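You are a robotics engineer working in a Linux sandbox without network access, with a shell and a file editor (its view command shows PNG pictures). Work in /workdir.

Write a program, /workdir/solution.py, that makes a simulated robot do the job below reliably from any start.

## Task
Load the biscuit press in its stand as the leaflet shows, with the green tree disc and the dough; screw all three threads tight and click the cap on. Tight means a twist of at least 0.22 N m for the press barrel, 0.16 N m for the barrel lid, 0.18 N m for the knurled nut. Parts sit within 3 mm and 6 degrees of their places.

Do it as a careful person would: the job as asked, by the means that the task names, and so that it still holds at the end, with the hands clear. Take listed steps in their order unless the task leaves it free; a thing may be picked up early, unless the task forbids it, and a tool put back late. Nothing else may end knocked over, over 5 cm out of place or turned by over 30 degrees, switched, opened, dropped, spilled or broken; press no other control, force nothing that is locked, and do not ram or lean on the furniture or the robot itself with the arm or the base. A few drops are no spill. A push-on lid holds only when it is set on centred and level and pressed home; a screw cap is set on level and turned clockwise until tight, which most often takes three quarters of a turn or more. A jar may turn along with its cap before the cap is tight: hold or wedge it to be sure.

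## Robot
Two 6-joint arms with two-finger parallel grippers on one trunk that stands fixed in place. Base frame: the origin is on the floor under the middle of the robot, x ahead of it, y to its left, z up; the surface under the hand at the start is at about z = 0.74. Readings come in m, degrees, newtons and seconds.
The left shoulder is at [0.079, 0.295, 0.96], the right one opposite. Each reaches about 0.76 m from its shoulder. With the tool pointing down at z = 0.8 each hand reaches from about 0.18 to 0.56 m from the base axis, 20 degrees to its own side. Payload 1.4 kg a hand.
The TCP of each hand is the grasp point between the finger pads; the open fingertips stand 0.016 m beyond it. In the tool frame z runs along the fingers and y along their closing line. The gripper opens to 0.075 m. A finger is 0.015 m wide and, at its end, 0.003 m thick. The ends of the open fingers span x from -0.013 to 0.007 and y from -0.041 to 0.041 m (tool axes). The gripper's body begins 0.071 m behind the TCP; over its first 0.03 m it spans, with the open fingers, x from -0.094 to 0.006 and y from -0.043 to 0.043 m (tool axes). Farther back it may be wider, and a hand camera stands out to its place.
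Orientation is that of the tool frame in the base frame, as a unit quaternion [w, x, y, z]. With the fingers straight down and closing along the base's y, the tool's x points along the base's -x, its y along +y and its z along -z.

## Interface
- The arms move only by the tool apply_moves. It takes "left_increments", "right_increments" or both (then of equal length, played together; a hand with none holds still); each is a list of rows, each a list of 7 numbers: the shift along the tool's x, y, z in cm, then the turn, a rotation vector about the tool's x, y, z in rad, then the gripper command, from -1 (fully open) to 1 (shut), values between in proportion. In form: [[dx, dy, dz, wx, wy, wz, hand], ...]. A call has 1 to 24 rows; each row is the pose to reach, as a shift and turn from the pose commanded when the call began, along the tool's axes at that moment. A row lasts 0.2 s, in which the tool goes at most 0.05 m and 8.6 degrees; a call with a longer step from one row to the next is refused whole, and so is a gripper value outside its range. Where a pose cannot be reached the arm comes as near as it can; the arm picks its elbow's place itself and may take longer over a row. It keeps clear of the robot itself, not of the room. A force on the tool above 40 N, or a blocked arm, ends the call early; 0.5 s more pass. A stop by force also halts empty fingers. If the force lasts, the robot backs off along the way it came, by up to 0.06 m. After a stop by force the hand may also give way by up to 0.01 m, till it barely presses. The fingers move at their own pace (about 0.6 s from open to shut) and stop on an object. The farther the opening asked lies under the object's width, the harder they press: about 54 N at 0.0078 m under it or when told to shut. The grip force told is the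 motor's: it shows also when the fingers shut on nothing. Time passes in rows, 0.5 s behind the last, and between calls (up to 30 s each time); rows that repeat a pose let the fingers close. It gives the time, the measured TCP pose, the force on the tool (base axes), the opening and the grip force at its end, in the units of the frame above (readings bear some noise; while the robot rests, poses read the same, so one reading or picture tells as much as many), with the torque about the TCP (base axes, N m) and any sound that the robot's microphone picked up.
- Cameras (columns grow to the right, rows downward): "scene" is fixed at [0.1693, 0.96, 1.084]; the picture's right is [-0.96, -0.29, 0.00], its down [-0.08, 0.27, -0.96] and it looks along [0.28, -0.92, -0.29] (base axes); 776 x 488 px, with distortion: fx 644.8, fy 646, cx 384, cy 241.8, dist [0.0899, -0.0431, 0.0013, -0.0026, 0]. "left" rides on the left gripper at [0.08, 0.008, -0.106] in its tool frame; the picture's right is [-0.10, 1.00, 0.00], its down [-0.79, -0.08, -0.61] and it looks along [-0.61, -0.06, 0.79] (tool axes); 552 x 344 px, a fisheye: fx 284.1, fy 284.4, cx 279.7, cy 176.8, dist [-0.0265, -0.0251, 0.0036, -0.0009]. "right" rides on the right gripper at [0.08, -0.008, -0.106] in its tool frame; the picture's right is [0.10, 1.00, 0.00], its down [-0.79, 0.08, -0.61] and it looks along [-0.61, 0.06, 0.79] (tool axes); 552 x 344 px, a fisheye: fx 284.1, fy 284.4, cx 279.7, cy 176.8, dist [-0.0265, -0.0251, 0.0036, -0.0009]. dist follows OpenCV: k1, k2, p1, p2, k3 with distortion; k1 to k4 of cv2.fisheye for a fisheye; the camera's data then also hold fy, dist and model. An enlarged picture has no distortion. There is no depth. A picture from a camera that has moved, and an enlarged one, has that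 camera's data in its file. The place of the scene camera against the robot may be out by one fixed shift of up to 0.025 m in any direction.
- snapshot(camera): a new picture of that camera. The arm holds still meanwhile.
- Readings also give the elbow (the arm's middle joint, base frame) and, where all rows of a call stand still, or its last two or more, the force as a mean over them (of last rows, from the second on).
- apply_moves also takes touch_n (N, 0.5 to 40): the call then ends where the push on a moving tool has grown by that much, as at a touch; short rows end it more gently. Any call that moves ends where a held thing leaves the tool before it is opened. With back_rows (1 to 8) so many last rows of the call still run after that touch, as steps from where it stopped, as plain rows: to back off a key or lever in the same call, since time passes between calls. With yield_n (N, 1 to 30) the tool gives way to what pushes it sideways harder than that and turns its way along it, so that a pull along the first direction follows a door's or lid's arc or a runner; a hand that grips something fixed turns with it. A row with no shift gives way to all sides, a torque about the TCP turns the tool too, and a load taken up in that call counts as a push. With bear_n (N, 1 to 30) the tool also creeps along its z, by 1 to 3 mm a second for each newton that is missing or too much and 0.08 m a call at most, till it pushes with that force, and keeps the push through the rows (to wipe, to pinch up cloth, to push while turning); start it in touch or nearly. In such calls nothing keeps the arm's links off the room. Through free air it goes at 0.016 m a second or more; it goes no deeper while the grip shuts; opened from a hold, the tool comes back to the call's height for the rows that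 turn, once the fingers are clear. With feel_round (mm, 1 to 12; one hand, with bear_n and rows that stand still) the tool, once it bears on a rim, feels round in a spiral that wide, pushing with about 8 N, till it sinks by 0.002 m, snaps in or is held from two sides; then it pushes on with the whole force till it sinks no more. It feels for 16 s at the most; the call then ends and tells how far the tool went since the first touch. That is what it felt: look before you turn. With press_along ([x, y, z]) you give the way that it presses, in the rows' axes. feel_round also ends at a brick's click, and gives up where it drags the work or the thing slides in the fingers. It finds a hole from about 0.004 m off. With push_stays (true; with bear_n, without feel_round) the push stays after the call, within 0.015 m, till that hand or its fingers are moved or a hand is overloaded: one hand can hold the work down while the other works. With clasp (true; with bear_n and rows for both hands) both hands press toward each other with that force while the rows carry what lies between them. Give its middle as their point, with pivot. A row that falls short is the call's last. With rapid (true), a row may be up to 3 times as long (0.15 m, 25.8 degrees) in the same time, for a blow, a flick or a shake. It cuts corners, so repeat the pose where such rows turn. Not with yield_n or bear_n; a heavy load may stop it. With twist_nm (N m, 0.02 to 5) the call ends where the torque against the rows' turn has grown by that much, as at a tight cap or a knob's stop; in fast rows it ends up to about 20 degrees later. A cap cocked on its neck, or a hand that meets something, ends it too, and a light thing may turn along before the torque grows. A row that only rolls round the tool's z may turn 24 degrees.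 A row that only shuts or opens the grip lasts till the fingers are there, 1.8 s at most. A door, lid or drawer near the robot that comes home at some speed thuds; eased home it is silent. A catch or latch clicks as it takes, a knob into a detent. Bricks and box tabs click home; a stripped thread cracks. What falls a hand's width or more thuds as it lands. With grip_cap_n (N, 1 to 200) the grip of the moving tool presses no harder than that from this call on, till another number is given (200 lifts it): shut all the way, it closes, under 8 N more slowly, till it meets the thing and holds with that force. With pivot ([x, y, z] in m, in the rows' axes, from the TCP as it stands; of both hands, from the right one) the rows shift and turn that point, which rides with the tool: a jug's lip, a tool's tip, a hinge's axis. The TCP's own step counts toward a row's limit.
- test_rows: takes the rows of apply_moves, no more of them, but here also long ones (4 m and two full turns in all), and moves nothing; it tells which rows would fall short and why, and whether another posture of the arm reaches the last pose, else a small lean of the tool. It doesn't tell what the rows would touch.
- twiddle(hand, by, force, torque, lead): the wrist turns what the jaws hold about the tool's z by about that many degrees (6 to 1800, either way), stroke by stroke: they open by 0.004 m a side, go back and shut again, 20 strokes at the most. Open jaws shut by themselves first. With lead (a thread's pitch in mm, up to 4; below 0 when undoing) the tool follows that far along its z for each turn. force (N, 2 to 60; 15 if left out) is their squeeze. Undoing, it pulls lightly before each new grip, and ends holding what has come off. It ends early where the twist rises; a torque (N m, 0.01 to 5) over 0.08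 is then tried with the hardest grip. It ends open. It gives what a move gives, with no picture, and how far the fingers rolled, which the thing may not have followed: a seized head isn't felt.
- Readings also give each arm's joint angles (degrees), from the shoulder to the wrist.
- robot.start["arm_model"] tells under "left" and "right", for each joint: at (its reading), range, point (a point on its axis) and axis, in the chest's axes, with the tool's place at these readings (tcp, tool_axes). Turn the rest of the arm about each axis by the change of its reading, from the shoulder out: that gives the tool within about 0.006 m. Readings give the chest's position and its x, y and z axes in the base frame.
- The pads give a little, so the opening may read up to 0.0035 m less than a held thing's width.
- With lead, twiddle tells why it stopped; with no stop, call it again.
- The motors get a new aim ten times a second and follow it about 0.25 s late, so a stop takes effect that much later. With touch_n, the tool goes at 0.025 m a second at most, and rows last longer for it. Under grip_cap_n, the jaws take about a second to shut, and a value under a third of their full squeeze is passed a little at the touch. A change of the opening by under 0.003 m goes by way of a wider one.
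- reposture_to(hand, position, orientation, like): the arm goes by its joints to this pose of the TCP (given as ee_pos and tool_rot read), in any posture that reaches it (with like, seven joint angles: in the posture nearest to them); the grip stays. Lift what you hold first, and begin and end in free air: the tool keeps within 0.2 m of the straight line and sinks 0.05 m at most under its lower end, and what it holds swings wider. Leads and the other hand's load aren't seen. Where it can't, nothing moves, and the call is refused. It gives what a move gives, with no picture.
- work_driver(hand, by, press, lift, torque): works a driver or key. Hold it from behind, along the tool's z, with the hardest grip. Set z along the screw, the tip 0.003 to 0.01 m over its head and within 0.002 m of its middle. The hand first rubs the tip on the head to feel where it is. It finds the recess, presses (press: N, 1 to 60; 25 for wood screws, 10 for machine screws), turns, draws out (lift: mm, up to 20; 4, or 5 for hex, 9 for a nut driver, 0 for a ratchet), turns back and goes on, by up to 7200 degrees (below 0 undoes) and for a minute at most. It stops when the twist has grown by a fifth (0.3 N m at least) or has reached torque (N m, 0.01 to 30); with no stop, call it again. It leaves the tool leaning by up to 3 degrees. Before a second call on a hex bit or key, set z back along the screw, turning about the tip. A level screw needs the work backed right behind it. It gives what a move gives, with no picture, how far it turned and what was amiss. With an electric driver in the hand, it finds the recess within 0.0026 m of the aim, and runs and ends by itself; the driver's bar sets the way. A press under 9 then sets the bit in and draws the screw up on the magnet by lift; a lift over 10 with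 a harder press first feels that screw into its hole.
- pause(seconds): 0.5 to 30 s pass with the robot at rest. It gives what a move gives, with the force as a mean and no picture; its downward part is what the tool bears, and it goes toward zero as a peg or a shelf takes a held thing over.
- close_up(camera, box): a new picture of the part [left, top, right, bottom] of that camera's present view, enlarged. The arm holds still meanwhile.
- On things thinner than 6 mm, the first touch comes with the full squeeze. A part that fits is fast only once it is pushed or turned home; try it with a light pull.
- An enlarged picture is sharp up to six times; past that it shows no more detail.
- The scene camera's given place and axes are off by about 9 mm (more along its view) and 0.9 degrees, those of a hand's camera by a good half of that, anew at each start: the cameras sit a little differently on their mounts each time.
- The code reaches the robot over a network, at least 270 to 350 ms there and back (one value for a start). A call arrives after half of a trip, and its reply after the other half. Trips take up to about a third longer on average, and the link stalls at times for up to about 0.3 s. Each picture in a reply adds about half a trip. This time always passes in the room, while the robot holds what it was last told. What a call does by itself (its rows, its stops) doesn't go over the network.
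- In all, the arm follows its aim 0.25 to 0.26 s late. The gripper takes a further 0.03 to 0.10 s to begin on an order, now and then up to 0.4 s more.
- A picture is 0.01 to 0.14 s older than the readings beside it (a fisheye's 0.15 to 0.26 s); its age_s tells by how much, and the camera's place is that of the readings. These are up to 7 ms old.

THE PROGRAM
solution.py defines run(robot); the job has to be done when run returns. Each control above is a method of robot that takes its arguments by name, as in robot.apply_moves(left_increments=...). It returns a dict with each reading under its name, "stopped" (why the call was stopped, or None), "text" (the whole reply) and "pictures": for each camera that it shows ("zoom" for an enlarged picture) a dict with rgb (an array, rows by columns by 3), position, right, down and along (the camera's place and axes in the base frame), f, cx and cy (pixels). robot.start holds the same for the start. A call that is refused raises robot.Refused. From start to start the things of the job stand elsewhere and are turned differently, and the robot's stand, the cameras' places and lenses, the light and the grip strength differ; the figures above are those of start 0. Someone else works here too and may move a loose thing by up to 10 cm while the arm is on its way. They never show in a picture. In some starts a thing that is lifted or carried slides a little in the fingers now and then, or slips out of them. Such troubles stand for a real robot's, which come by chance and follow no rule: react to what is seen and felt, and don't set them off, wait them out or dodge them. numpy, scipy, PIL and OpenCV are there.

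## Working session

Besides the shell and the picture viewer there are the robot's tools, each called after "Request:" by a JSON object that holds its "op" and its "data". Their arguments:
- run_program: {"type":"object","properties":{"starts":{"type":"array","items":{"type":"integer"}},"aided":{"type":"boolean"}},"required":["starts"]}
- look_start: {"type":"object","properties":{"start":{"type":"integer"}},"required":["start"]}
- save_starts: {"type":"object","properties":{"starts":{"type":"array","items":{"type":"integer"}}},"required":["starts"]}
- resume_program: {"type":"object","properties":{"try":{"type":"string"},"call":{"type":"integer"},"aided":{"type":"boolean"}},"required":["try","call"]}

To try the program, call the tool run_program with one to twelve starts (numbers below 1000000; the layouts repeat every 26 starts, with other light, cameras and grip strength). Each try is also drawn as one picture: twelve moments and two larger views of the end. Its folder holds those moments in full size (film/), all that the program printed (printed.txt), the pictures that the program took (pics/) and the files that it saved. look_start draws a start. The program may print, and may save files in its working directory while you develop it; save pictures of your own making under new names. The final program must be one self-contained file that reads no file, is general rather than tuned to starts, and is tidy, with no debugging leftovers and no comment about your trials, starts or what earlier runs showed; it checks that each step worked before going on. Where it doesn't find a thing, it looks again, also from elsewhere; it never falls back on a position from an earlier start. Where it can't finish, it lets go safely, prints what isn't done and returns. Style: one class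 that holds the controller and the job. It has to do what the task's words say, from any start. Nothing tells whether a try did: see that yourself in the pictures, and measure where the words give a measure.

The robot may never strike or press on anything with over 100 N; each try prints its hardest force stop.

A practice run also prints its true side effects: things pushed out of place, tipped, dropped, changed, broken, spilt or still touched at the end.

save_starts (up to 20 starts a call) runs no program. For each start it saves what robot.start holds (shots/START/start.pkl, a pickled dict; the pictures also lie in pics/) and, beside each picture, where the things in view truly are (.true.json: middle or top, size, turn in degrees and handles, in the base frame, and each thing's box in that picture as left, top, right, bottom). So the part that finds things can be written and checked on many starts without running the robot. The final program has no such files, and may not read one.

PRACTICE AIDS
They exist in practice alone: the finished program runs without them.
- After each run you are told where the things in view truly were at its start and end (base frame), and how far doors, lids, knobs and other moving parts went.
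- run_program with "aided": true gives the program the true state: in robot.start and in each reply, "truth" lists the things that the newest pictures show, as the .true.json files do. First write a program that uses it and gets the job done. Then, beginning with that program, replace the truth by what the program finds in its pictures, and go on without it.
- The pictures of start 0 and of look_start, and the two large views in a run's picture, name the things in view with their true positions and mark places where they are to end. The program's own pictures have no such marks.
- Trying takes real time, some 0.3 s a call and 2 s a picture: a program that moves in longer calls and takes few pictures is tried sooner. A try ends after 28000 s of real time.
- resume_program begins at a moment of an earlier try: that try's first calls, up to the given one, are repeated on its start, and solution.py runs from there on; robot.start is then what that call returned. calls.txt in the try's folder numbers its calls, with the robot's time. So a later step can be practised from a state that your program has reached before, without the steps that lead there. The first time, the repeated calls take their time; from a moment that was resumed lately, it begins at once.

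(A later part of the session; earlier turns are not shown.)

```bash
cd /workdir; cat src/e_state.py src/f_seeing.py src/g_finding.py
```

```text
# ---------------------------------------------------------------------------------------- the job

FRICTION = np.array([0.4, 0.15, 0.37, 0.38, 0.25, 0.33]) * DEG
FRICTION_BY_LOAD = np.array([0, 0.05, 0, 0, 0, 0]) * DEG
STIFFNESS = np.array([80, 80, 80, 10, 10, 10])
SAG = np.array([0, 0.04, 0.03, 0.3, 0.23, 0]) * DEG
JOINT_DOUBTS = np.array([0.8, 1, 0.8, 3.5, 2.5, 3.5]) * DEG
PLAY, BACKLASH = 0.06 * DEG, 0.135 * DEG


def doubts(across, along, tilt, spin=0.01):
    """Standard deviations of a pose, given in mm and degrees."""
    return np.array([across * MM, across * MM, along * MM, tilt * DEG, tilt * DEG, spin * DEG])


def part(width, grip, pitches, gates, seat, lead=0, period=10, yaw=0):
    """How a part is held and where it goes, in mm and degrees. The fingertips are so far above the part's
    foot, the other heights are those of that foot above the table. At each gate the part is lined up
    with a guide just above one height, then lowered to another. It looks the same after each period."""
    return Record(width=width * MM, grip=grip * MM, pitches=np.array(pitches) * DEG, seat=seat * MM, lead=lead * MM,
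                  gates=[Record(guide=guide, mouth=mouth * MM, end=end * MM) for guide, mouth, end in gates],
                  period=period * DEG, yaw=yaw * DEG)


PARTS = {
    "ring": part(56, 6.5, (35, 43, 25, 49, 15, 5), [("stand", 24, 18.5)], 14, period=60),
    "disc": part(45, 2.2, (35, 45, 25, 52, 15, 5), [("ring", 32, 29)], 18),
    "barrel": part(45, 42, (50, 58, 42, 66, 34), [("ring", 32, 30.7)], 23.2, lead=3),
    "dough": part(34, 52, (45, 55, 35, 65, 25, 75, 15), [("barrel", 114, 70)], 23),
    "plunger": part(10, 67, (55, 65, 45, 75, 35), [("barrel", 113, 89)], 88),
    "lid": part(17.6, 18.5, (52, 56, 48), [("plunger", 223, 124), ("barrel", 113, 110.8)], 103.3, lead=3),
    "bar": part(37.8, 2.5, (48, 51, 44), [("plunger", 223, 149), ("lid", 139, 121)], 118.3, period=180, yaw=90),
    "nut": part(32, 3.5, (48, 51, 44), [("plunger", 223, 149), ("lid", 139, 133.3)], 127.3, lead=2),
    "cap": part(38, 10.5, (45, 52, 38, 53.5), [("plunger", 223, 212.5)], 211),
}
STAND_VIEWS = ((0.45, 51, 0, 0), (0.3, 40, 35, -30), (0.28, 65, 0, 30), (0.3, 40, -35, 30), (0.4, 60, 20, 0))
# Widths and fingertip heights (mm) for turning a fallen part; a height below 0 is that of a grip from underneath.
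TURNING_GRIPS = {"ring": (56, 6.5, -6.5), "barrel": (45, 42, 72), "plunger": (10, 67, 112), "lid": (54.7, 3, -21),
                 "cap": (38, 10.5, -3.5)}
# Tilts (degrees) at which a part may be let go on its way upright, and the tilts at which it then comes to rest.
HALFWAY = {"ring": (90, 90), "barrel": (90, 90), "dough": (90, 90), "plunger": (96.6, 96.6), "lid": (36, 0),
           "cap": (84, 90)}
# Where the fingertips touch a part to slide it (mm): how high, and how far behind its middle.
DRAG_POINTS = {"ring": (10, 0), "disc": (6, 0), "bar": (8, 0), "nut": (11, 0), "cap": (28, 17)}
# A disc that falls off the middle jams aslant in the ring or stays on top of it; the bar may get turned.
MISHAPS = {
    "disc": [turn(Z, yaw * DEG) @ shift(aside * MM, 0, height * MM) @ turn(Y, -tilt * DEG)
             for aside, height, tilt in ((3.5, 23.5, 23), (9, 27, 18), (19, 32, 0)) for yaw in range(0, 360, 30)],
    "bar": rise(PARTS["bar"].seat) @ turn(Z, np.arange(0, 180, 5) * DEG),
}
SLIDE = np.array([3 * MM, 0.2 * MM, 3 * MM, 0.4 * DEG, 4 * DEG, 0.4 * DEG])
LAST_STROKE = 100 * DEG
NUT_DRAG = 1.3 * DEG  # how far the nut takes the bar along as it comes tight


class PressLoader:
    def __init__(self, robot):
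        self.robot, self.reply = robot, robot.pause(seconds=1)
        self.value, self.parent, self.slot = {}, {}, {}
        self.spread = np.zeros((0, 0))
        self.things, self.arms = [], {}
        self.bare, self.likely = np.zeros(CELLS.shape[:2], bool), np.ones(CELLS.shape[:2], bool)
        self.random = np.random.default_rng(0)
        self.snapped, self.missed, self.known, self.faults = False, [], set(), []
        for hand in HANDS:
            self.add_arm(hand)

    def add_arm(self, hand):
        """Starts the filter's picture of an arm: its errors are unknown, but they nearly cancel
        where the tool hangs ahead of the shoulder."""
        lens, tool = self.robot.snapshot(camera=hand)["pictures"][hand], self.read_tool(hand)
        ahead = solve_joints(hand, shift(0.35, -0.28 * SIDE[hand], 0.96) @ turn(Y, np.pi))
        mount = inv(tool) @ self.read_camera(lens)
        self.arms[hand] = Record(lens=lens, mount=mount, command=tool, joints=ahead, jaw=-1.0)
        for i, axis in enumerate(JOINT_AXES):
            doubt = doubts(0.7, 0.7, 0.2, 0.2) if i else doubts(30, 6, 0.5)
            doubt[3 + axis] = JOINT_DOUBTS[i]
            self.assume((hand, i), rise(0 if i else 3 * MM), doubt)
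        self.assume((hand, "camera"), mount, doubts(4.5, 5.5, 0.4, 0.4), hand)
        self.assume((hand, "sag"), SAG.copy(), SAG / 6 + 0.025 * DEG)
        self.assume((hand, "play"), np.zeros(6), np.full(6, PLAY))
        slopes = self.relative(None, hand)[1][:3]
        self.learn(slopes, slopes @ self.spread @ slopes.T, np.zeros(3), np.eye(3) / (2.5 * MM) ** 2)
        self.note_joints(hand)

    # ------------------------------------------------------------------------------- readings

    def read_tool(self, hand):
        pose = shift(*self.reply[hand + "_ee_pos"])
        pose[:3, :3] = Rotation.from_quat(np.roll(self.reply[hand + "_tool_rot"], -1)).as_matrix()
        return pose

    @staticmethod
    def read_camera(picture):
        pose = shift(*picture["position"])
        pose[:3, :3] = Rotation.from_matrix(np.c_[picture["right"], picture["down"], picture["along"]]).as_matrix()
        return pose

    def opening(self, hand):
        return self.reply[hand + "_grip_width"]

    def note_joints(self, hand):
        """Takes in a reading of the tool. The arm trails its first motor by that joint's backlash,
        and what is known of the joints' play fades as they move."""
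        arm, joints = self.arms[hand], solve_joints(hand, self.read_tool(hand))
        joints[0] += np.clip(arm.joints[0] - joints[0], -BACKLASH, BACKLASH)
        kept, slot = np.exp(-np.abs(joints - arm.joints).max() / (8 * DEG)), self.slot[hand, "play"]
        self.value[hand, "play"] *= kept
        self.spread[slot] *= kept
        self.spread[:, slot] *= kept
        self.loosen((hand, "play"), np.full(6, PLAY * np.sqrt(1 - kept ** 2)))
        arm.joints = joints

    def take_in(self, reply):
        self.reply = reply
        self.snapped |= "snap" in reply["text"]
        for hand in HANDS:
            self.note_joints(hand)

    # ----------------------------------------------------------------------------- the filter

    def assume(self, name, value, doubt, parent=None):
        """Starts a pose, or a vector of six, anew."""
        if name not in self.slot:
            self.slot[name] = slice(len(self.spread), len(self.spread) + 6)
            self.spread = np.pad(self.spread, (0, 6))
        if name in SOLIDS and name not in self.things:
            self.things.append(name)
        self.value[name], self.parent[name] = value, parent
        self.spread[self.slot[name]] = self.spread[:, self.slot[name]] = 0
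        self.loosen(name, doubt)

    def forget(self, name):
        self.value[name], self.parent[name] = self.pose(name), None
        self.things = [thing for thing in self.things if thing != name]

    def loosen(self, name, doubt):
        """Adds doubt in the axes of what carries a thing: about the pads, else about its own foot."""
        value, axes = self.value[name], np.eye(6)
        if value.ndim == 2:
            gripped = name in PARTS and self.parent[name] in HANDS
            axes = adjoint(inv(value) @ (PAD if gripped else shift(*value[:3, 3])))
        self.spread[self.slot[name], self.slot[name]] += axes * doubt ** 2 @ axes.T

    def true_frames(self, hand, joints):
        loads = joint_loads(hand, joints, ARM_WEIGHTS)
        give = self.value[hand, "sag"] * loads + self.value[hand, "play"]
        give[..., 4] += BACKLASH * np.tanh(loads[..., 4] / 0.05)
        return frames(hand, joints + give, [self.value[hand, i] for i in range(6)])

    def joints_for(self, hand, tool):
        """The joint readings at which the tool truly has this pose."""
        joints = solve_joints(hand, tool)
        for _ in range(3):
            joints = solve_joints(hand, frames(hand, joints)[6] @ inv(self.true_frames(hand, joints)[6]) @ tool)
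        return joints

    def locate(self, name):
        """A pose in the base frame, and how it moves with the filter's state."""
        slopes = np.zeros((6, len(self.spread)))
        if name is None:
            return np.eye(4), slopes
        if name in HANDS:
            joints = self.arms[name].joints
            chain, screws = self.true_frames(name, joints), slopes[:, self.slot[name, "play"]]
            for i, (axis, sign) in enumerate(zip(JOINT_AXES, joint_signs(name))):
                slopes[:, self.slot[name, i]] = motion = adjoint(chain[i])
                screws[:, i] = sign * motion[:, 3 + axis]
            slopes[:, self.slot[name, "sag"]] = screws * joint_loads(name, joints, ARM_WEIGHTS)
            return chain[6], slopes
        pose, slopes = self.locate(self.parent[name])
        pose = pose @ self.value[name]
        slopes[:, self.slot[name]] = adjoint(pose)
        return pose, slopes

    def pose(self, name):
        return self.locate(name)[0]

    def middle(self, name):
        return apply(self.pose(name), [0, 0, HEIGHT[name] / 2])

    def relative(self, origin, name):
        """A pose in another's frame, and how it steps in its own axes with the filter's state."""
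        (base, base_slopes), (pose, slopes) = self.locate(origin), self.locate(name)
        return inv(base) @ pose, adjoint(inv(pose)) @ (slopes - base_slopes)

    def attach(self, name, parent, doubt):
        """From now on the thing moves with a hand, with the stand or (None) not at all."""
        self.value[name], slopes = self.relative(parent, name)
        self.parent[name] = parent
        self.spread[self.slot[name]] = slopes @ self.spread
        self.spread[:, self.slot[name]] = self.spread @ slopes.T
        self.loosen(name, doubt)

    def learn(self, slopes, spread, step, information):
        """Updates the state from a pose that had this spread and was then refined by this step."""
        gain = np.linalg.solve(spread, slopes @ self.spread).T
        self.spread -= gain @ (spread - inv(inv(spread) + information)) @ gain.T
        for name, slot in self.slot.items():
            if self.value[name].ndim == 1:
                self.value[name] = self.value[name] + gain[slot] @ step
            else:
                change = as_pose(gain[slot] @ step)
                self.value[name], axes = self.value[name] @ change, adjoint(inv(change))
                self.spread[slot] = axes @ self.spread[slot]
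                self.spread[:, slot] = self.spread[:, slot] @ axes.T
        self.spread = (self.spread + self.spread.T) / 2

    # --------------------------------------------------------------------------------- seeing

    def picture(self, hand, box=None):
        """A picture from a hand's camera, or a close-up of a box in it, once the arm is at rest."""
        for _ in range(2):
            if box is None:
                picture = self.robot.snapshot(camera=hand)["pictures"][hand]
            else:
                picture = self.robot.close_up(camera=hand, box=[int(edge) for edge in box])["pictures"]["zoom"]
            sway = as_step(inv(self.read_tool(hand) @ self.arms[hand].mount) @ self.read_camera(picture))
            if norm(sway[:3]) < 3 * MM and norm(sway[3:]) < 0.55 * DEG:
                break
            self.take_in(self.robot.pause(seconds=0.5))
        return picture

    def close_up(self, hand, box):
        picture = self.picture(hand, box)
        return Record(hand=hand, focal=picture["f"], centre=np.array([picture["cx"], picture["cy"]]) - 0.5,
                      image=cv2.GaussianBlur(picture["rgb"].astype(np.float32), (0, 0), 0.7), maps={},
                      fingers={side: fingers_mesh(self.opening(side)) for side in HANDS})

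    def snap(self, hand, point, radius):
        """A close-up of a ball round a point."""
        lens = self.arms[hand].lens
        local = apply(inv(self.pose((hand, "camera"))), point)
        half = np.clip(lens["f"] * radius / norm(local), 46, 165)
        middle = np.clip(fisheye(local, lens), half, np.array(lens["rgb"].shape[1::-1]) - 1 - half)
        return self.close_up(hand, [*middle - half, *middle + half])

    def blockers(self, shot, name, pose):
        """The shadows of all that may hide a thing at this pose in the camera's frame."""
        eye = inv(self.pose((shot.hand, "camera")))
        meshes = []
        for hand in HANDS:
            tool = eye @ self.pose(hand)
            meshes += [(PALM, tool)] + [(shot.fingers[hand], tool)] * (hand != name)
        if name not in HANDS:
            target = apply(pose, [0, 0, HEIGHT[name] / 2])
            for other in self.things:
                if other != name and other in MESHES:
                    place = eye @ self.pose(other)
                    middle = apply(place, [0, 0, HEIGHT[other] / 2])
                    if norm(middle - target * norm(middle) / norm(target)) < RADIUS[name] + RADIUS[other]:
                        meshes.append((MESHES[other], place))
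        return np.concatenate([shadow_cones(*mesh) for mesh in meshes], 1)

    def match(self, shot, name):
        """Fits a thing, or a hand's fingers, where the filter expects it in a shot."""
        pose, slopes = self.relative((shot.hand, "camera"), name)
        ray = inv(pose)[:3, 3]
        spread = slopes @ self.spread @ slopes.T + np.diag(doubts(0.15, 0.2, 0.2, 0.2) ** 2)
        spread[:3, :3] += np.outer(ray, ray) * (0.002 if name in ("stand", *HANDS) else 0.008) ** 2
        mesh = shot.fingers[name] if name in HANDS else MESHES[name]
        fit = fit_edges(mesh, pose, spread, shot, self.blockers(shot, name, pose))
        fit.slopes, fit.spread = slopes, spread
        return fit

    def observe(self, shot, name, least=0.33, surprise=40):
        """Learns from a thing in a shot, and tells whether it was seen where it was expected."""
        fit = self.match(shot, name)
        if fit.score < least or fit.surprise > surprise:
            return False
        if name == "stand" and norm(fit.step[:3]) > 0.012:
            # After a long step the filter's slopes are stale, so the shot is fitted once more.
            self.learn(fit.slopes, fit.spread, fit.step, 0)
            return self.observe(shot, name, least)
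        self.learn(fit.slopes, fit.spread, fit.step, fit.information)
        return True

    def look(self, hand, names, point=None, radius=None):
        """Takes a close-up, by default of the last thing named, and gives the names of those seen."""
        if point is None:
            point, radius = self.middle(names[-1]), RADIUS[names[-1]] + 0.025
        shot = self.snap(hand, point, radius)
        return [name for name in names if self.observe(shot, name)]

    def viewpoints(self, hand, point, distances, elevations, ignore=(), rolls=(0,)):
        """Postures from which a hand's camera has a point in plain view between the open fingers."""
        swing, distance, elevation, roll, nod = grid(np.arange(-70, 71, 14) * DEG, distances,
                                                     np.array(elevations) * DEG, np.array(rolls) * DEG,
                                                     np.array([6, 18]) * DEG)
        azimuth = heading(point - shoulder(hand)) + swing
        mount = self.value[hand, "camera"]
        squint = np.arctan2(-mount[X, Z], mount[Z, Z]) - nod
        eye = shift(*point) @ turn(Z, azimuth) @ turn(Y, np.pi / 2 + elevation) @ rise(-distance)
        joints = self.joints_for(hand, eye @ turn(Z, roll) @ turn(Y, squint) @ shift(*-mount[:3, 3]))
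        k = np.flatnonzero((joint_room(joints) > 4 * DEG) & (joints[:, 2] > 42 * DEG))
        k = k[self.gaps(hand, joints[k]).min(-1) > 0.03]
        sight = point + (eye[k, None, :3, 3] - point) * np.linspace(0.25, 0.9, 12)[:, None]
        free = clearance(sight, 0, self.obstacles(hand, ignore))[:, 1:].min(-1)
        return Record(joints=joints[k], azimuth=azimuth[k], swing=swing[k], elevation=elevation[k],
                      distance=distance[k], roll=roll[k], nod=nod[k], blocked=np.clip(1 - free / 0.025, 0, 3))

    def view(self, hand, point, distance, elevation, swing=0, roll=0, ignore=()):
        """Brings a camera as near as it can to looking at a point in the given way (in degrees)."""
        views = self.viewpoints(hand, point, distance + np.array([0, 0.05, 0.12, 0.2]), range(15, 76, 12), ignore,
                                sorted({0, roll}))
        cost = (np.abs(views.swing - swing * DEG) + np.abs(views.elevation - elevation * DEG) + views.blocked
                + np.abs(views.roll - roll * DEG) + 4 * views.distance - views.nod / 2)
        return any(self.travel(hand, views.joints[k]) for k in np.argsort(cost)[:3])

    # -------------------------------------------------------------------------------- finding

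    def missing(self):
        return [name for name in ("stand", *PARTS) if name not in self.things]

    def mounted(self):
        return ["stand"] + [name for name in PARTS if self.parent.get(name) == "stand"]

    def overview(self, hand):
        """A wide view from a hand's camera, with the hand itself masked out."""
        rgb = self.picture(hand)["rgb"]
        view = Record(camera=self.pose((hand, "camera")), lens=self.arms[hand].lens)
        gripper = apply(self.pose(hand), np.r_[fingers_mesh(self.opening(hand)).faces, PALM.faces])
        view.clear = (rgb.max(2) > 8) & ~hulls(view, gripper)
        view.hsv = as_hsv(balanced(rgb, view.clear))
        view.free, view.ground = view.clear.copy(), painted(view.hsv, TABLE_PAINT)
        return view

    def in_sight(self, hand, view, point, name):
        """Whether a wide view would show a thing plainly if it stood at this point."""
        local = apply(inv(view.camera), point)
        patch = cv2.getRectSubPix(np.pad(view.clear, 1).astype(np.uint8), (25, 25), tuple(fisheye(local, view.lens)))
        room = clearance(np.linspace(point, view.camera[:3, 3], 30)[3:], 0, self.obstacles(hand, [name]))
        return norm(local) < 0.8 and patch.all() and room[1:].min() > 5 * MM

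    def recognise(self, hand, name, spot, anyhow):
        """Takes a close-up of a spot and tries a thing there in all the ways that it may rest."""
        shot, camera = self.snap(hand, spot, RADIUS[name] + 0.045), self.pose((hand, "camera"))
        eye, best, last = camera[:3, 3], Record(score=-1), self.value.get(name)
        bases = [base for base in ("coaster", "disc rest", "stand") if base in self.things]
        gaps = clearance(spot[None] * [1, 1, 0] + [0, 0, TABLE], 0.03, [(self.pose(b), SOLIDS[b][0]) for b in bases])
        bases = [*np.compress(gaps[1:] < 0, bases)] + ["disc rest"] * (name in ("disc", "heart", "star"))
        floors = {0, *(HEIGHT[base] for base in bases)}
        level = doubts(50 if name == "stand" else 12, 2.5 if bases else 0.3, 0.1, 5)
        # A part that was lost on the way may have come to lean on something.
        lost = name in self.known and name in PARTS
        options = [level] + [doubts(12, 8, 12, 8)] * lost
        for tilt in PAINTS[name].fallen if lost or anyhow else PAINTS[name].tilts:
            poses = [onto_ray(name, pose, eye, spot) for pose in resting_poses(name, tilt, floors)]
            blockers = self.blockers(shot, name, inv(camera) @ poses[0])
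            lines = [outline(MESHES[name], inv(camera) @ pose, shot, blockers, 130) for pose in poses]
            reach = 0.035 * shot.focal / norm(spot - eye)
            votes = [best_swing(line, shot, reach)[1] if len(line.points) else 0 for line in lines]
            for k, doubt in product(np.argsort(votes)[-3:], options):
                self.assume(name, poses[k], doubt)
                fit = self.match(shot, name)
                score = fit.score * wholeness(MESHES[name], fit, shot) - 0.08 * (tilt > 0) - 0.1 * (doubt is not level)
                if score > best.score:
                    best = Record(score=score, pose=poses[k] if doubt is level else camera @ fit.pose, doubt=doubt,
                                  spot=apply(camera @ fit.pose, PAINTS[name].spot))
        self.assume(name, onto_ray(name, best.pose, eye, best.spot), best.doubt)
        if best.score > (0.33 if anyhow else 0.39) and self.observe(shot, name, 0.38):
            self.known.add(name)
            return True
        self.forget(name)
        self.value[name] = self.value[name] if last is None else last
        return False

    def confirm(self, hand, name, **limits):
        """Whether a thing is still seen where it was; if not, it has to be found anew."""
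        if not self.observe(self.snap(hand, self.middle(name), RADIUS[name] + 0.025), name, **limits):
            self.forget(name)
        return name in self.things

    def scan(self, hand, names=tuple(PAINTS), anyhow=False):
        """Looks over the table: finds things that are not yet known, and notices those that have gone.
        With anyhow, it also tries unlikely places and poses."""
        view = self.overview(hand)
        for name in [name for name in names if name in self.things]:
            spot, spots = apply(self.pose(name), PAINTS[name].spot), colour_spots(view, name)
            ray = (spot - view.camera[:3, 3]) / norm(spot - view.camera[:3, 3])
            if (name in self.mounted() or (norm(np.cross(spots - spot, ray), axis=1) < 0.018).any()
                    or not self.in_sight(hand, view, spot, name) or self.confirm(hand, name)):
                explain(view, name, self.pose(name))
        for name in [name for name in names if name not in self.things]:
            spots = colour_spots(view, name, self.likely | anyhow)[:5]
            spots = [spot for spot in spots if self.in_sight(hand, view, spot, name)]
            if any(self.recognise(hand, name, spot, anyhow) for spot in spots[:3]):
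                explain(view, name, self.pose(name))
        if "heart" in self.things and "star" in self.things:
            heart, star = self.middle("heart")[:2], self.middle("star")[:2]
            self.assume("disc rest", shift(*(heart + star) / 2, TABLE) @ turn(Z, heading(heart - star)), np.zeros(6))
        return from_above(view, [painted(view.hsv, TABLE_PAINT)])[0] > 0.5

    def study_fingers(self, hand):
        """Finds how a camera sits on its hand from the fingers' outlines."""
        seen = 0
        for opening, least in ((30, 0.6), (55, 0.6), (20, 0.55), (45, 0.5), (10, 0.45), (35, 0.4)):
            if seen < 2:
                self.set_jaws(hand, opening * MM)
                seen += self.observe(self.snap(hand, apply(self.pose(hand), [0, 0, -0.02]), 0.055), hand, least)
        self.set_jaws(hand, FULL_OPENING)

    def study_stand(self, hand, least):
        """Looks at the stand from several sides; true if it fits ever better, and worse when given a quarter turn."""
        seen = 0
        for tried, style in enumerate(cycle(STAND_VIEWS)):
            if self.view(hand, self.middle("stand"), *style, ignore=["stand"]):
                shot = self.snap(hand, self.middle("stand"), 0.125 if seen else 0.17)
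                seen += self.observe(shot, "stand", least + 0.04 * seen)
                if seen == 4:
                    pose, spread = self.relative((hand, "camera"), "stand")[0], np.diag(doubts(1, 1, 0.3, 0.3) ** 2)
                    fits = [fit_edges(MESHES["stand"], pose @ turn(Z, yaw), spread, shot) for yaw in (0, np.pi / 2)]
                    return fits[0].score > fits[1].score
            if tried > 2 * seen:
                return False

    def calibrate(self, hand):
        """Finds an arm's errors from the stand, starting over from elsewhere if the views do not agree."""
        self.view(hand, np.array([0.47, -0.05 * SIDE[hand], TABLE]), 0.45, 51)
        self.study_fingers(hand)
        before = deepcopy((self.value, self.spread, self.slot, self.things))
        for tried in range(8):
            if "stand" not in self.things:
                self.scan(hand, ["stand"])
            if "stand" in self.things and self.study_stand(hand, 0.38 - 0.01 * tried):
                return
            self.value, self.spread, self.slot, self.things = deepcopy(before)
            if tried and "stand" in self.things:
                self.forget("stand")
            self.view(hand, np.array([0.48, 0, TABLE]) + self.random.normal(0, [0.06, 0.1, 0]), 0.45, 55)
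        raise RuntimeError("the stand was not found")

    def survey(self):
        """Calibrates both arms and maps the table. Whatever seemed to lie at its edge or at the leaflet
        may be a mere likeness, and is looked for anew."""
        for hand in HANDS:
            self.park(OTHER[hand])
            self.calibrate(hand)
            for x, y, distance, elevation in ((0.55, 0.08, 0.48, 51), (0.38, 0.38, 0.42, 63), (0.28, 0.08, 0.42, 63)):
                if self.view(hand, np.array([x, -y * SIDE[hand], TABLE]), distance, elevation):
                    self.bare |= self.scan(hand)
        table = table_cells(self.bare, [self.middle(name) for name in self.things])
        self.bare &= table
        leaflet = leaflet_pose(self.bare)
        beside = clearance(CELLS[:, :, None], 0, [(leaflet, SOLIDS["leaflet"][0])])[..., 1] > MM
        self.likely = inner_cells(table & beside, 0.022)
        for name in self.known - {"stand"}:
            if name in self.things and not self.likely[cells_near(self.middle(name), CELL)].any():
                self.forget(name)
                self.known.remove(name)
        self.assume("leaflet", leaflet, np.zeros(6))
        for hand in HANDS:
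            self.assume(hand + " wall", wall_pose(table, hand), np.zeros(6))

    def search(self):
        """Looks for missing parts: near where they were last and all over the table, in the end up to its edges."""
        for tried in range(20):
            if not self.missing():
                return
            name = self.missing()[0]
            point = self.random.choice(CELLS[self.bare])
            if name in self.known and tried % 10 in (0, 1, 2, 4):
                point = self.value[name][:3, 3] + self.random.normal(0, 0.02 * (tried % 10), 3)
            point = np.clip(point, [0.25, -0.5, TABLE], [0.7, 0.5, TABLE])
            hand = HANDS[int((point[Y] < 0) != (tried % 3 == 2))]
            self.park(OTHER[hand])
            if self.view(hand, point, 0.35, 63 - 15 * (tried % 2), self.random.normal(0, 30) * (tried > 0)):
                self.scan(hand, anyhow=tried >= 10)
        if self.missing():
            raise RuntimeError("not found: " + ", ".join(self.missing()))
```

Request:
{"op": "run_program", "data": {"starts": [500,501,502,503,504,505,506,507,508,509,510,511]}}

```text
start 500: the program ran to its end; ended at 1477 s after 676 calls; force stops 0; side effects: none; picture: runs/060_start500/film.png
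truly, at the start (base frame, m): filling stand middle [0.467, 0.117, 0.752], turned 27.0 degrees; disc ring middle [0.365, 0.339, 0.749], turned 58.0 degrees; tree disc middle [0.565, 0.392, 0.76], turned -77.0 degrees; chilled dough roll middle [0.459, 0.338, 0.772], turned -53.0 degrees; press plunger middle [0.604, 0.088, 0.807], turned 147.0 degrees; finger bar middle [0.518, -0.135, 0.744], turned 53.0 degrees; press barrel middle [0.624, 0.212, 0.785], turned -17.0 degrees; barrel lid middle [0.423, -0.317, 0.757], turned -47.0 degrees; knurled nut middle [0.322, 0.018, 0.746], turned 71.0 degrees; push cap middle [0.351, -0.126, 0.753], turned 50.0 degrees; dough coaster middle [0.4, 0.475, 0.743], turned -90.0 degrees; heart disc middle [0.583, 0.316, 0.76], turned -77.0 degrees; disc rest middle [0.565, 0.392, 0.749], turned -77.0 degrees; star disc middle [0.548, 0.468, 0.76], turned -77.0 degrees
truly, at the end (base frame, m): filling stand middle [0.467, 0.117, 0.752], turned 26.0 degrees; disc ring middle [0.467, 0.117, 0.763], turned 23.0 degrees; chilled dough roll middle [0.467, 0.115, 0.795], turned -87.0 degrees; press plunger middle [0.467, 0.117, 0.895], turned 152.0 degrees; finger bar middle [0.467, 0.117, 0.863], turned 116.0 degrees; press barrel middle [0.467, 0.117, 0.808], turned 157.0 degrees; barrel lid middle [0.467, 0.117, 0.861], turned 153.0 degrees; knurled nut middle [0.467, 0.117, 0.873], turned 59.0 degrees; push cap middle [0.467, 0.117, 0.964], turned 77.0 degrees; dough coaster middle [0.4, 0.475, 0.743], turned -90.0 degrees; star disc middle [0.548, 0.468, 0.76], turned -77.0 degrees; disc rest middle [0.565, 0.392, 0.749], turned -77.0 degrees; heart disc middle [0.583, 0.316, 0.76], turned -77.0 degrees
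Trying again: the barrel is not where it was.
The press is loaded, its three threads are tight and the cap has clicked on.

start 501: the program ran to its end; ended at 1503 s after 678 calls; force stops 0; side effects: none; picture: runs/060_start501/film.png
truly, at the start (base frame, m): filling stand middle [0.507, -0.034, 0.752], turned -169.0 degrees; disc ring middle [0.339, 0.126, 0.749], turned -148.0 degrees; tree disc middle [0.561, 0.291, 0.76], turned -78.0 degrees; chilled dough roll middle [0.353, 0.26, 0.772], turned 164.0 degrees; press plunger middle [0.434, -0.419, 0.807], turned -153.0 degrees; finger bar middle [0.452, -0.184, 0.744], turned 5.0 degrees; press barrel middle [0.541, 0.109, 0.785], turned -98.0 degrees; barrel lid middle [0.574, -0.233, 0.757], turned -82.0 degrees; knurled nut middle [0.312, -0.179, 0.746], turned -142.0 degrees; push cap middle [0.321, -0.269, 0.753], turned -146.0 degrees; heart disc middle [0.578, 0.215, 0.76], turned -78.0 degrees; dough coaster middle [0.4, 0.375, 0.743], turned -90.0 degrees; disc rest middle [0.561, 0.291, 0.749], turned -78.0 degrees; star disc middle [0.545, 0.367, 0.76], turned -78.0 degrees
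truly, at the end (base frame, m): filling stand middle [0.507, -0.033, 0.752], turned -169.0 degrees; disc ring middle [0.507, -0.033, 0.763], turned -171.0 degrees; tree disc middle [0.506, -0.033, 0.76], turned -101.0 degrees; chilled dough roll middle [0.507, -0.034, 0.795], turned 133.0 degrees; press plunger middle [0.507, -0.033, 0.895], turned -104.0 degrees; finger bar middle [0.508, -0.034, 0.863], turned 101.0 degrees; press barrel middle [0.507, -0.033, 0.808], turned 50.0 degrees; barrel lid middle [0.507, -0.033, 0.861], turned 117.0 degrees; knurled nut middle [0.507, -0.033, 0.873], turned -157.0 degrees; push cap middle [0.507, -0.033, 0.964], turned -115.0 degrees; dough coaster middle [0.4, 0.375, 0.743], turned -90.0 degrees; star disc middle [0.545, 0.367, 0.76], turned -78.0 degrees; disc rest middle [0.561, 0.291, 0.749], turned -78.0 degrees; heart disc middle [0.578, 0.215, 0.76], turned -78.0 degrees
The press is loaded, its three threads are tight and the cap has clicked on.

start 502: the program ran to its end; ended at 1461 s after 643 calls; force stops 0; side effects: none; picture: runs/060_start502/film.png
truly, at the start (base frame, m): filling stand middle [0.52, -0.003, 0.752], turned 11.0 degrees; disc ring middle [0.393, 0.226, 0.749], turned -107.0 degrees; tree disc middle [0.522, 0.257, 0.76], turned -105.0 degrees; chilled dough roll middle [0.307, 0.224, 0.772], turned -54.0 degrees; press plunger middle [0.374, -0.224, 0.807], turned 52.0 degrees; finger bar middle [0.345, 0.012, 0.744], turned -33.0 degrees; press barrel middle [0.686, 0.071, 0.785], turned -77.0 degrees; barrel lid middle [0.364, 0.121, 0.757], turned 106.0 degrees; knurled nut middle [0.551, -0.205, 0.746], turned -60.0 degrees; push cap middle [0.525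, -0.141, 0.753], turned -127.0 degrees; dough coaster middle [0.4, 0.375, 0.743], turned -90.0 degrees; star disc middle [0.543, 0.332, 0.76], turned -105.0 degrees; disc rest middle [0.522, 0.257, 0.749], turned -105.0 degrees; heart disc middle [0.502, 0.182, 0.76], turned -105.0 degrees
truly, at the end (base frame, m): filling stand middle [0.52, -0.003, 0.752], turned 10.0 degrees; disc ring middle [0.52, -0.003, 0.763], turned -172.0 degrees; chilled dough roll middle [0.522, -0.002, 0.795], turned -86.0 degrees; press plunger middle [0.52, -0.003, 0.895], turned 80.0 degrees; finger bar middle [0.521, -0.003, 0.863], turned -81.0 degrees; press barrel middle [0.52, -0.003, 0.808], turned 98.0 degrees; barrel lid middle [0.52, -0.003, 0.861], turned -99.0 degrees; knurled nut middle [0.52, -0.003, 0.873], turned -47.0 degrees; push cap middle [0.52, -0.003, 0.964], turned -115.0 degrees; dough coaster middle [0.4, 0.375, 0.743], turned -90.0 degrees; star disc middle [0.543, 0.332, 0.76], turned -105.0 degrees; disc rest middle [0.522, 0.257, 0.749], turned -105.0 degrees; heart disc middle [0.502, 0.182, 0.76], turned -105.0 degrees
The press is loaded, its three threads are tight and the cap has clicked on.

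start 503: the program ran to its end; ended at 1538 s after 678 calls; force stops 0; side effects: none; picture: runs/060_start503/film.png
truly, at the start (base frame, m): filling stand middle [0.373, 0.029, 0.752], turned -144.0 degrees; disc ring middle [0.236, 0.211, 0.749], turned 8.0 degrees; tree disc middle [0.481, 0.267, 0.76], turned -90.0 degrees; chilled dough roll middle [0.204, 0.443, 0.772], turned -57.0 degrees; press plunger middle [0.432, -0.18, 0.807], turned -154.0 degrees; finger bar middle [0.358, -0.353, 0.744], turned -83.0 degrees; press barrel middle [0.391, 0.406, 0.785], turned -83.0 degrees; barrel lid middle [0.279, -0.155, 0.757], turned -73.0 degrees; knurled nut middle [0.234, -0.231, 0.746], turned -60.0 degrees; push cap middle [0.524, -0.16, 0.753], turned 170.0 degrees; heart disc middle [0.481, 0.189, 0.76], turned -90.0 degrees; disc rest middle [0.481, 0.267, 0.749], turned -90.0 degrees; star disc middle [0.48, 0.345, 0.76], turned -90.0 degrees; dough coaster middle [0.3, 0.375, 0.743], turned -90.0 degrees; biscuit press leaflet middle [0.714, -0.011, 0.873], turned -104.0 degrees
truly, at the end (base frame, m): filling stand middle [0.373, 0.029, 0.752], turned -144.0 degrees; disc ring middle [0.373, 0.029, 0.763], turned 34.0 degrees; tree disc middle [0.373, 0.03, 0.76], turned -103.0 degrees; chilled dough roll middle [0.374, 0.03, 0.795], turned -81.0 degrees; press plunger middle [0.374, 0.029, 0.895], turned -130.0 degrees; finger bar middle [0.374, 0.029, 0.863], turned -54.0 degrees; press barrel middle [0.373, 0.029, 0.808], turned 19.0 degrees; barrel lid middle [0.373, 0.029, 0.861], turned 130.0 degrees; knurled nut middle [0.373, 0.029, 0.873], turned -30.0 degrees; push cap middle [0.374, 0.029, 0.964],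 turned -142.0 degrees; dough coaster middle [0.3, 0.375, 0.743], turned -90.0 degrees; star disc middle [0.48, 0.345, 0.76], turned -90.0 degrees; disc rest middle [0.481, 0.267, 0.749], turned -90.0 degrees; heart disc middle [0.481, 0.189, 0.76], turned -90.0 degrees
Trying again: the ring is not where it was.
The press is loaded, its three threads are tight and the cap has clicked on.

start 504: the program ran to its end; ended at 1494 s after 679 calls; force stops 0; side effects: none; picture: runs/060_start504/film.png
truly, at the start (base frame, m): filling stand middle [0.475, -0.027, 0.752], turned -27.0 degrees; disc ring middle [0.626, -0.045, 0.749], turned -40.0 degrees; tree disc middle [0.624, 0.221, 0.76], turned -86.0 degrees; chilled dough roll middle [0.311, 0.208, 0.772], turned -26.0 degrees; press plunger middle [0.631, 0.043, 0.807], turned -150.0 degrees; finger bar middle [0.526, -0.382, 0.744], turned 110.0 degrees; press barrel middle [0.475, 0.144, 0.785], turned -68.0 degrees; barrel lid middle [0.335, -0.197, 0.757], turned 65.0 degrees; knurled nut middle [0.436, -0.239, 0.746], turned 156.0 degrees; push cap middle [0.558, -0.226, 0.753], turned 166.0 degrees; dough coaster middle [0.4, 0.375, 0.743], turned -90.0 degrees; heart disc middle [0.629, 0.144, 0.76], turned -86.0 degrees; disc rest middle [0.624, 0.221, 0.749], turned -86.0 degrees; star disc middle [0.619, 0.299, 0.76], turned -86.0 degrees
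truly, at the end (base frame, m): filling stand middle [0.474, -0.027, 0.752], turned -27.0 degrees; disc ring middle [0.474, -0.027, 0.763], turned -30.0 degrees; tree disc middle [0.475, -0.027, 0.76], turned -83.0 degrees; chilled dough roll middle [0.475, -0.026, 0.795], turned -51.0 degrees; press plunger middle [0.474, -0.027, 0.895], turned -167.0 degrees; finger bar middle [0.475, -0.027, 0.863], turned -116.0 degrees; press barrel middle [0.474, -0.027, 0.808], turned 80.0 degrees; barrel lid middle [0.474, -0.027, 0.861], turned -93.0 degrees; knurled nut middle [0.474, -0.027, 0.873], turned 174.0 degrees; push cap middle [0.474, -0.027, 0.964], turned -169.0 degrees; star disc middle [0.619, 0.299, 0.76], turned -86.0 degrees
Trying again: the disc slipped out of the fingers.
The press is loaded, its three threads are tight and the cap has clicked on.

start 505: the program ran to its end; ended at 1405 s after 643 calls; force stops 0; side effects: none; picture: runs/060_start505/film.png
truly, at the start (base frame, m): filling stand middle [0.444, 0.018, 0.752], turned 90.0 degrees; disc ring middle [0.371, -0.129, 0.749], turned -175.0 degrees; tree disc middle [0.574, 0.254, 0.76], turned -101.0 degrees; chilled dough roll middle [0.426, 0.222, 0.772], turned -67.0 degrees; press plunger middle [0.558, -0.206, 0.807], turned -179.0 degrees; finger bar middle [0.405, -0.352, 0.744], turned 136.0 degrees; press barrel middle [0.334, 0.204, 0.785], turned 127.0 degrees; barrel lid middle [0.283, 0.073, 0.757], turned -37.0 degrees; knurled nut middle [0.293, -0.205, 0.746], turned 46.0 degrees; push cap middle [0.586, -0.03, 0.753], turned -93.0 degrees; heart disc middle [0.559, 0.178, 0.76], turned -101.0 degrees; dough coaster middle [0.35, 0.375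, 0.743], turned -90.0 degrees; disc rest middle [0.574, 0.254, 0.749], turned -101.0 degrees; star disc middle [0.59, 0.331, 0.76], turned -101.0 degrees
truly, at the end (base frame, m): filling stand middle [0.443, 0.017, 0.752], turned 89.0 degrees; disc ring middle [0.443, 0.017, 0.763], turned -154.0 degrees; tree disc middle [0.444, 0.016, 0.76], turned -106.0 degrees; chilled dough roll middle [0.443, 0.019, 0.795], turned -101.0 degrees; press plunger middle [0.443, 0.017, 0.895], turned -151.0 degrees; finger bar middle [0.443, 0.017, 0.863], turned 178.0 degrees; press barrel middle [0.443, 0.017, 0.808], turned -78.0 degrees; barrel lid middle [0.443, 0.017, 0.861], turned 109.0 degrees; knurled nut middle [0.443, 0.017, 0.873], turned 81.0 degrees; push cap middle [0.443, 0.017, 0.964], turned -94.0 degrees; dough coaster middle [0.35, 0.375, 0.743], turned -90.0 degrees; star disc middle [0.59, 0.331, 0.76], turned -101.0 degrees; disc rest middle [0.574, 0.254, 0.749], turned -101.0 degrees; heart disc middle [0.559, 0.178, 0.76], turned -101.0 degrees
The press is loaded, its three threads are tight and the cap has clicked on.

start 506: the program ran to its end; ended at 1801 s after 767 calls; force stops 0; side effects: none; picture: runs/060_start506/film.png
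truly, at the start (base frame, m): filling stand middle [0.527, 0.046, 0.752], turned 35.0 degrees; disc ring middle [0.242, 0.108, 0.749], turned -139.0 degrees; tree disc middle [0.338, 0.245, 0.76], turned -38.0 degrees; chilled dough roll middle [0.36, -0.042, 0.772], turned 122.0 degrees; press plunger middle [0.519, -0.13, 0.807], turned 11.0 degrees; finger bar middle [0.754, -0.304, 0.744], turned 64.0 degrees; press barrel middle [0.5, 0.213, 0.785], turned -54.0 degrees; barrel lid middle [0.529, -0.243, 0.757], turned 101.0 degrees; knurled nut middle [0.685, -0.214, 0.746], turned 110.0 degrees; push cap middle [0.406, -0.152, 0.753], turned -76.0 degrees; heart disc middle [0.4, 0.197, 0.76], turned -38.0 degrees; disc rest middle [0.338, 0.245, 0.749], turned -38.0 degrees; star disc middle [0.277, 0.294, 0.76], turned -38.0 degrees; dough coaster middle [0.159, 0.194, 0.743], turned -45.0 degrees; biscuit press leaflet middle [0.644, 0.32, 0.873], turned -48.0 degrees
truly, at the end (base frame, m): filling stand middle [0.527, 0.047, 0.752], turned 34.0 degrees; disc ring middle [0.527, 0.047, 0.763], turned 152.0 degrees; tree disc middle [0.526, 0.046, 0.76], turned -36.0 degrees; chilled dough roll middle [0.526, 0.044, 0.795], turned 145.0 degrees; press plunger middle [0.526, 0.047, 0.895], turned 27.0 degrees; finger bar middle [0.526, 0.046, 0.863], turned 123.0 degrees; press barrel middle [0.527, 0.047, 0.808], turned 96.0 degrees; barrel lid middle [0.527, 0.047, 0.861], turned -57.0 degrees; knurled nut middle [0.527, 0.047, 0.873], turned 120.0 degrees; push cap middle [0.526, 0.047, 0.964], turned -50.0 degrees; star disc middle [0.277, 0.294, 0.76], turned -38.0 degrees; disc rest middle [0.338, 0.245, 0.749], turned -38.0 degrees; heart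 disc middle [0.4, 0.197, 0.76], turned -38.0 degrees; biscuit press leaflet middle [0.644, 0.32, 0.873], turned -48.0 degrees
The press is loaded, its three threads are tight and the cap has clicked on.

start 507: the program ran to its end; ended at 1405 s after 646 calls; force stops 0; side effects: none; picture: runs/060_start507/film.png
truly, at the start (base frame, m): filling stand middle [0.426, 0.029, 0.752], turned -6.0 degrees; disc ring middle [0.584, 0.007, 0.749], turned -159.0 degrees; tree disc middle [0.475, 0.257, 0.76], turned -99.0 degrees; chilled dough roll middle [0.276, 0.268, 0.772], turned -7.0 degrees; press plunger middle [0.648, -0.122, 0.807], turned -86.0 degrees; finger bar middle [0.454, -0.299, 0.744], turned 175.0 degrees; press barrel middle [0.577, 0.272, 0.785], turned 103.0 degrees; barrel lid middle [0.314, 0.187, 0.757], turned -139.0 degrees; knurled nut middle [0.398, -0.177, 0.746], turned -139.0 degrees; push cap middle [0.622, -0.207, 0.753], turned -147.0 degrees; heart disc middle [0.462, 0.18, 0.76], turned -99.0 degrees; disc rest middle [0.475, 0.257, 0.749], turned -99.0 degrees; star disc middle [0.487, 0.333, 0.76], turned -99.0 degrees; dough coaster middle [0.35, 0.425, 0.743], turned -90.0 degrees
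truly, at the end (base frame, m): filling stand middle [0.426, 0.029, 0.752], turned -7.0 degrees; disc ring middle [0.426, 0.029, 0.763], turned 174.0 degrees; tree disc middle [0.426, 0.03, 0.76], turned -164.0 degrees; chilled dough roll middle [0.424, 0.029, 0.795], turned -31.0 degrees; press plunger middle [0.426, 0.029, 0.895], turned -54.0 degrees; finger bar middle [0.426, 0.029, 0.863], turned -93.0 degrees; press barrel middle [0.426, 0.029, 0.808], turned -125.0 degrees; barrel lid middle [0.426, 0.029, 0.861], turned 25.0 degrees; knurled nut middle [0.426, 0.029, 0.873], turned -106.0 degrees; push cap middle [0.426, 0.029, 0.964], turned -105.0 degrees; dough coaster middle [0.35, 0.425, 0.743], turned -90.0 degrees; star disc middle [0.487, 0.333, 0.76], turned -99.0 degrees; disc rest middle [0.475, 0.257, 0.749], turned -99.0 degrees; heart disc middle [0.462, 0.18, 0.76], turned -99.0 degrees
The press is loaded, its three threads are tight and the cap has clicked on.

start 508: the program ran to its end; ended at 1439 s after 641 calls; force stops 0; side effects: none; picture: runs/060_start508/film.png
truly, at the start (base frame, m): filling stand middle [0.423, 0.158, 0.752], turned 80.0 degrees; disc ring middle [0.503, 0.326, 0.749], turned 36.0 degrees; tree disc middle [0.72, 0.36, 0.76], turned -93.0 degrees; chilled dough roll middle [0.362, 0.535, 0.772], turned -143.0 degrees; press plunger middle [0.453, -0.046, 0.807], turned -81.0 degrees; finger bar middle [0.486, -0.232, 0.744], turned -175.0 degrees; press barrel middle [0.653, 0.169, 0.785], turned -143.0 degrees; barrel lid middle [0.554, 0.19, 0.757], turned -159.0 degrees; knurled nut middle [0.368, -0.099, 0.746], turned 75.0 degrees; push cap middle [0.546, -0.037, 0.753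], turned 178.0 degrees; dough coaster middle [0.45, 0.475, 0.743], turned -90.0 degrees
truly, at the end (base frame, m): filling stand middle [0.422, 0.159, 0.752], turned 80.0 degrees; disc ring middle [0.423, 0.159, 0.763], turned 17.0 degrees; tree disc middle [0.423, 0.158, 0.76], turned -136.0 degrees; chilled dough roll middle [0.422, 0.16, 0.795], turned 154.0 degrees; press plunger middle [0.423, 0.159, 0.895], turned -64.0 degrees; finger bar middle [0.423, 0.158, 0.863], turned 171.0 degrees; press barrel middle [0.423, 0.159, 0.808], turned 13.0 degrees; barrel lid middle [0.423, 0.159, 0.861], turned 39.0 degrees; knurled nut middle [0.423, 0.159, 0.873], turned 90.0 degrees; push cap middle [0.423, 0.159, 0.964], turned -172.0 degrees; dough coaster middle [0.45, 0.475, 0.743], turned -90.0 degrees
The press is loaded, its three threads are tight and the cap has clicked on.

start 509: the program ran to its end; ended at 1494 s after 702 calls; force stops 0; side effects: none; picture: runs/060_start509/film.png
truly, at the start (base frame, m): filling stand middle [0.324, 0.039, 0.752], turned -10.0 degrees; disc ring middle [0.301, 0.241, 0.749], turned 159.0 degrees; tree disc middle [0.436, 0.314, 0.76], turned -107.0 degrees; chilled dough roll middle [0.383, 0.52, 0.772], turned -127.0 degrees; press plunger middle [0.517, -0.25, 0.807], turned 65.0 degrees; finger bar middle [0.493, -0.023, 0.744], turned -77.0 degrees; press barrel middle [0.575, 0.094, 0.785], turned 89.0 degrees; barrel lid middle [0.336, -0.13, 0.757], turned -34.0 degrees; knurled nut middle [0.216, -0.178, 0.746], turned 122.0 degrees; push cap middle [0.459, -0.135, 0.753], turned 41.0 degrees; heart disc middle [0.413, 0.239, 0.76], turned -107.0 degrees; disc rest middle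 [0.436, 0.314, 0.749], turned -107.0 degrees; star disc middle [0.458, 0.388, 0.76], turned -107.0 degrees; dough coaster middle [0.3, 0.425, 0.743], turned -90.0 degrees; biscuit press leaflet middle [0.739, 0.182, 0.873], turned -87.0 degrees
truly, at the end (base frame, m): filling stand middle [0.324, 0.039, 0.752], turned -10.0 degrees; disc ring middle [0.324, 0.039, 0.763], turned 108.0 degrees; tree disc middle [0.324, 0.039, 0.76], turned -179.0 degrees; chilled dough roll middle [0.325, 0.039, 0.795], turned 156.0 degrees; press plunger middle [0.325, 0.039, 0.895], turned 113.0 degrees; finger bar middle [0.324, 0.038, 0.863], turned -101.0 degrees; press barrel middle [0.324, 0.039, 0.808], turned -83.0 degrees; barrel lid middle [0.324, 0.039, 0.861], turned 135.0 degrees; knurled nut middle [0.324, 0.039, 0.873], turned 173.0 degrees; push cap middle [0.325, 0.039, 0.964], turned 71.0 degrees; dough coaster middle [0.3, 0.425, 0.743], turned -90.0 degrees; star disc middle [0.458, 0.388, 0.76], turned -107.0 degrees; heart disc middle [0.413, 0.239, 0.76], turned -107.0 degrees; disc rest middle [0.436, 0.314, 0.749], turned -107.0 degrees
The press is loaded, its three threads are tight and the cap has clicked on.

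start 510: the program ran to its end; ended at 1661 s after 748 calls; force stops 0; side effects: none; picture: runs/060_start510/film.png
truly, at the start (base frame, m): filling stand middle [0.4, 0.029, 0.752], turned 47.0 degrees; disc ring middle [0.277, 0.241, 0.749], turned -178.0 degrees; tree disc middle [0.508, 0.319, 0.76], turned -90.0 degrees; chilled dough roll middle [0.387, 0.514, 0.772], turned -31.0 degrees; press plunger middle [0.596, 0.135, 0.807], turned 140.0 degrees; finger bar middle [0.603, 0.057, 0.744], turned 173.0 degrees; press barrel middle [0.399, 0.221, 0.785], turned -138.0 degrees; barrel lid middle [0.358, -0.134, 0.757], turned 65.0 degrees; knurled nut middle [0.472, -0.269, 0.746], turned 114.0 degrees; push cap middle [0.562, -0.273, 0.753], turned 79.0 degrees; heart disc middle [0.508, 0.241, 0.76], turned -90.0 degrees; dough coaster middle [0.35, 0.425, 0.743], turned -90.0 degrees; disc rest middle [0.508, 0.319, 0.749], turned -90.0 degrees; star disc middle [0.508, 0.397, 0.76], turned -90.0 degrees
truly, at the end (base frame, m): filling stand middle [0.4, 0.03, 0.752], turned 46.0 degrees; disc ring middle [0.4, 0.03, 0.763], turned 104.0 degrees; tree disc middle [0.401, 0.029, 0.76], turned -108.0 degrees; chilled dough roll middle [0.399, 0.03, 0.795], turned -108.0 degrees; press plunger middle [0.4, 0.03, 0.895], turned 154.0 degrees; finger bar middle [0.4, 0.029, 0.863], turned 136.0 degrees; press barrel middle [0.4, 0.03, 0.808], turned 12.0 degrees; barrel lid middle [0.4, 0.03, 0.861], turned -111.0 degrees; knurled nut middle [0.4, 0.03, 0.873], turned 143.0 degrees; push cap middle [0.4, 0.03, 0.964], turned 125.0 degrees; dough coaster middle [0.35, 0.425, 0.743], turned -90.0 degrees; star disc middle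 [0.508, 0.397, 0.76], turned -90.0 degrees; disc rest middle [0.508, 0.319, 0.749], turned -90.0 degrees; heart disc middle [0.508, 0.241, 0.76], turned -90.0 degrees
Trying again: the ring is not where it was.
Trying again: the plunger catches on the barrel.
The press is loaded, its three threads are tight and the cap has clicked on.

start 511: the program ran to its end; ended at 1441 s after 669 calls; force stops 0; side effects: none; picture: runs/060_start511/film.png
truly, at the start (base frame, m): filling stand middle [0.524, -0.142, 0.752], turned -75.0 degrees; disc ring middle [0.435, 0.003, 0.749], turned 133.0 degrees; tree disc middle [0.559, 0.178, 0.76], turned -82.0 degrees; chilled dough roll middle [0.326, 0.335, 0.772], turned -170.0 degrees; press plunger middle [0.394, -0.343, 0.807], turned 22.0 degrees; finger bar middle [0.544, -0.396, 0.744], turned 90.0 degrees; press barrel middle [0.362, -0.162, 0.785], turned 72.0 degrees; barrel lid middle [0.35, -0.424, 0.757], turned 17.0 degrees; knurled nut middle [0.637, -0.288, 0.746], turned 108.0 degrees; push cap middle [0.734, -0.331, 0.753], turned 140.0 degrees; dough coaster middle [0.4, 0.275, 0.743], turned -90.0 degrees; star disc middle [0.549, 0.256, 0.76], turned -82.0 degrees; disc rest middle [0.559, 0.178, 0.749], turned -82.0 degrees
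truly, at the end (base frame, m): filling stand middle [0.524, -0.142, 0.752], turned -75.0 degrees; disc ring middle [0.524, -0.142, 0.763], turned 163.0 degrees; tree disc middle [0.523, -0.142, 0.76], turned -102.0 degrees; chilled dough roll middle [0.523, -0.143, 0.795], turned 134.0 degrees; press plunger middle [0.524, -0.142, 0.895], turned 15.0 degrees; finger bar middle [0.525, -0.142, 0.863], turned -165.0 degrees; press barrel middle [0.524, -0.142, 0.808], turned -106.0 degrees; barrel lid middle [0.524, -0.142, 0.861], turned -91.0 degrees; knurled nut middle [0.524, -0.142, 0.873], turned 106.0 degrees; push cap middle [0.524, -0.142, 0.964], turned 154.0 degrees; dough coaster middle [0.4, 0.275, 0.743], turned -90.0 degrees; star disc middle [0.549, 0.256, 0.76], turned -82.0 degrees
The press is loaded, its three threads are tight and the cap has clicked on.
```

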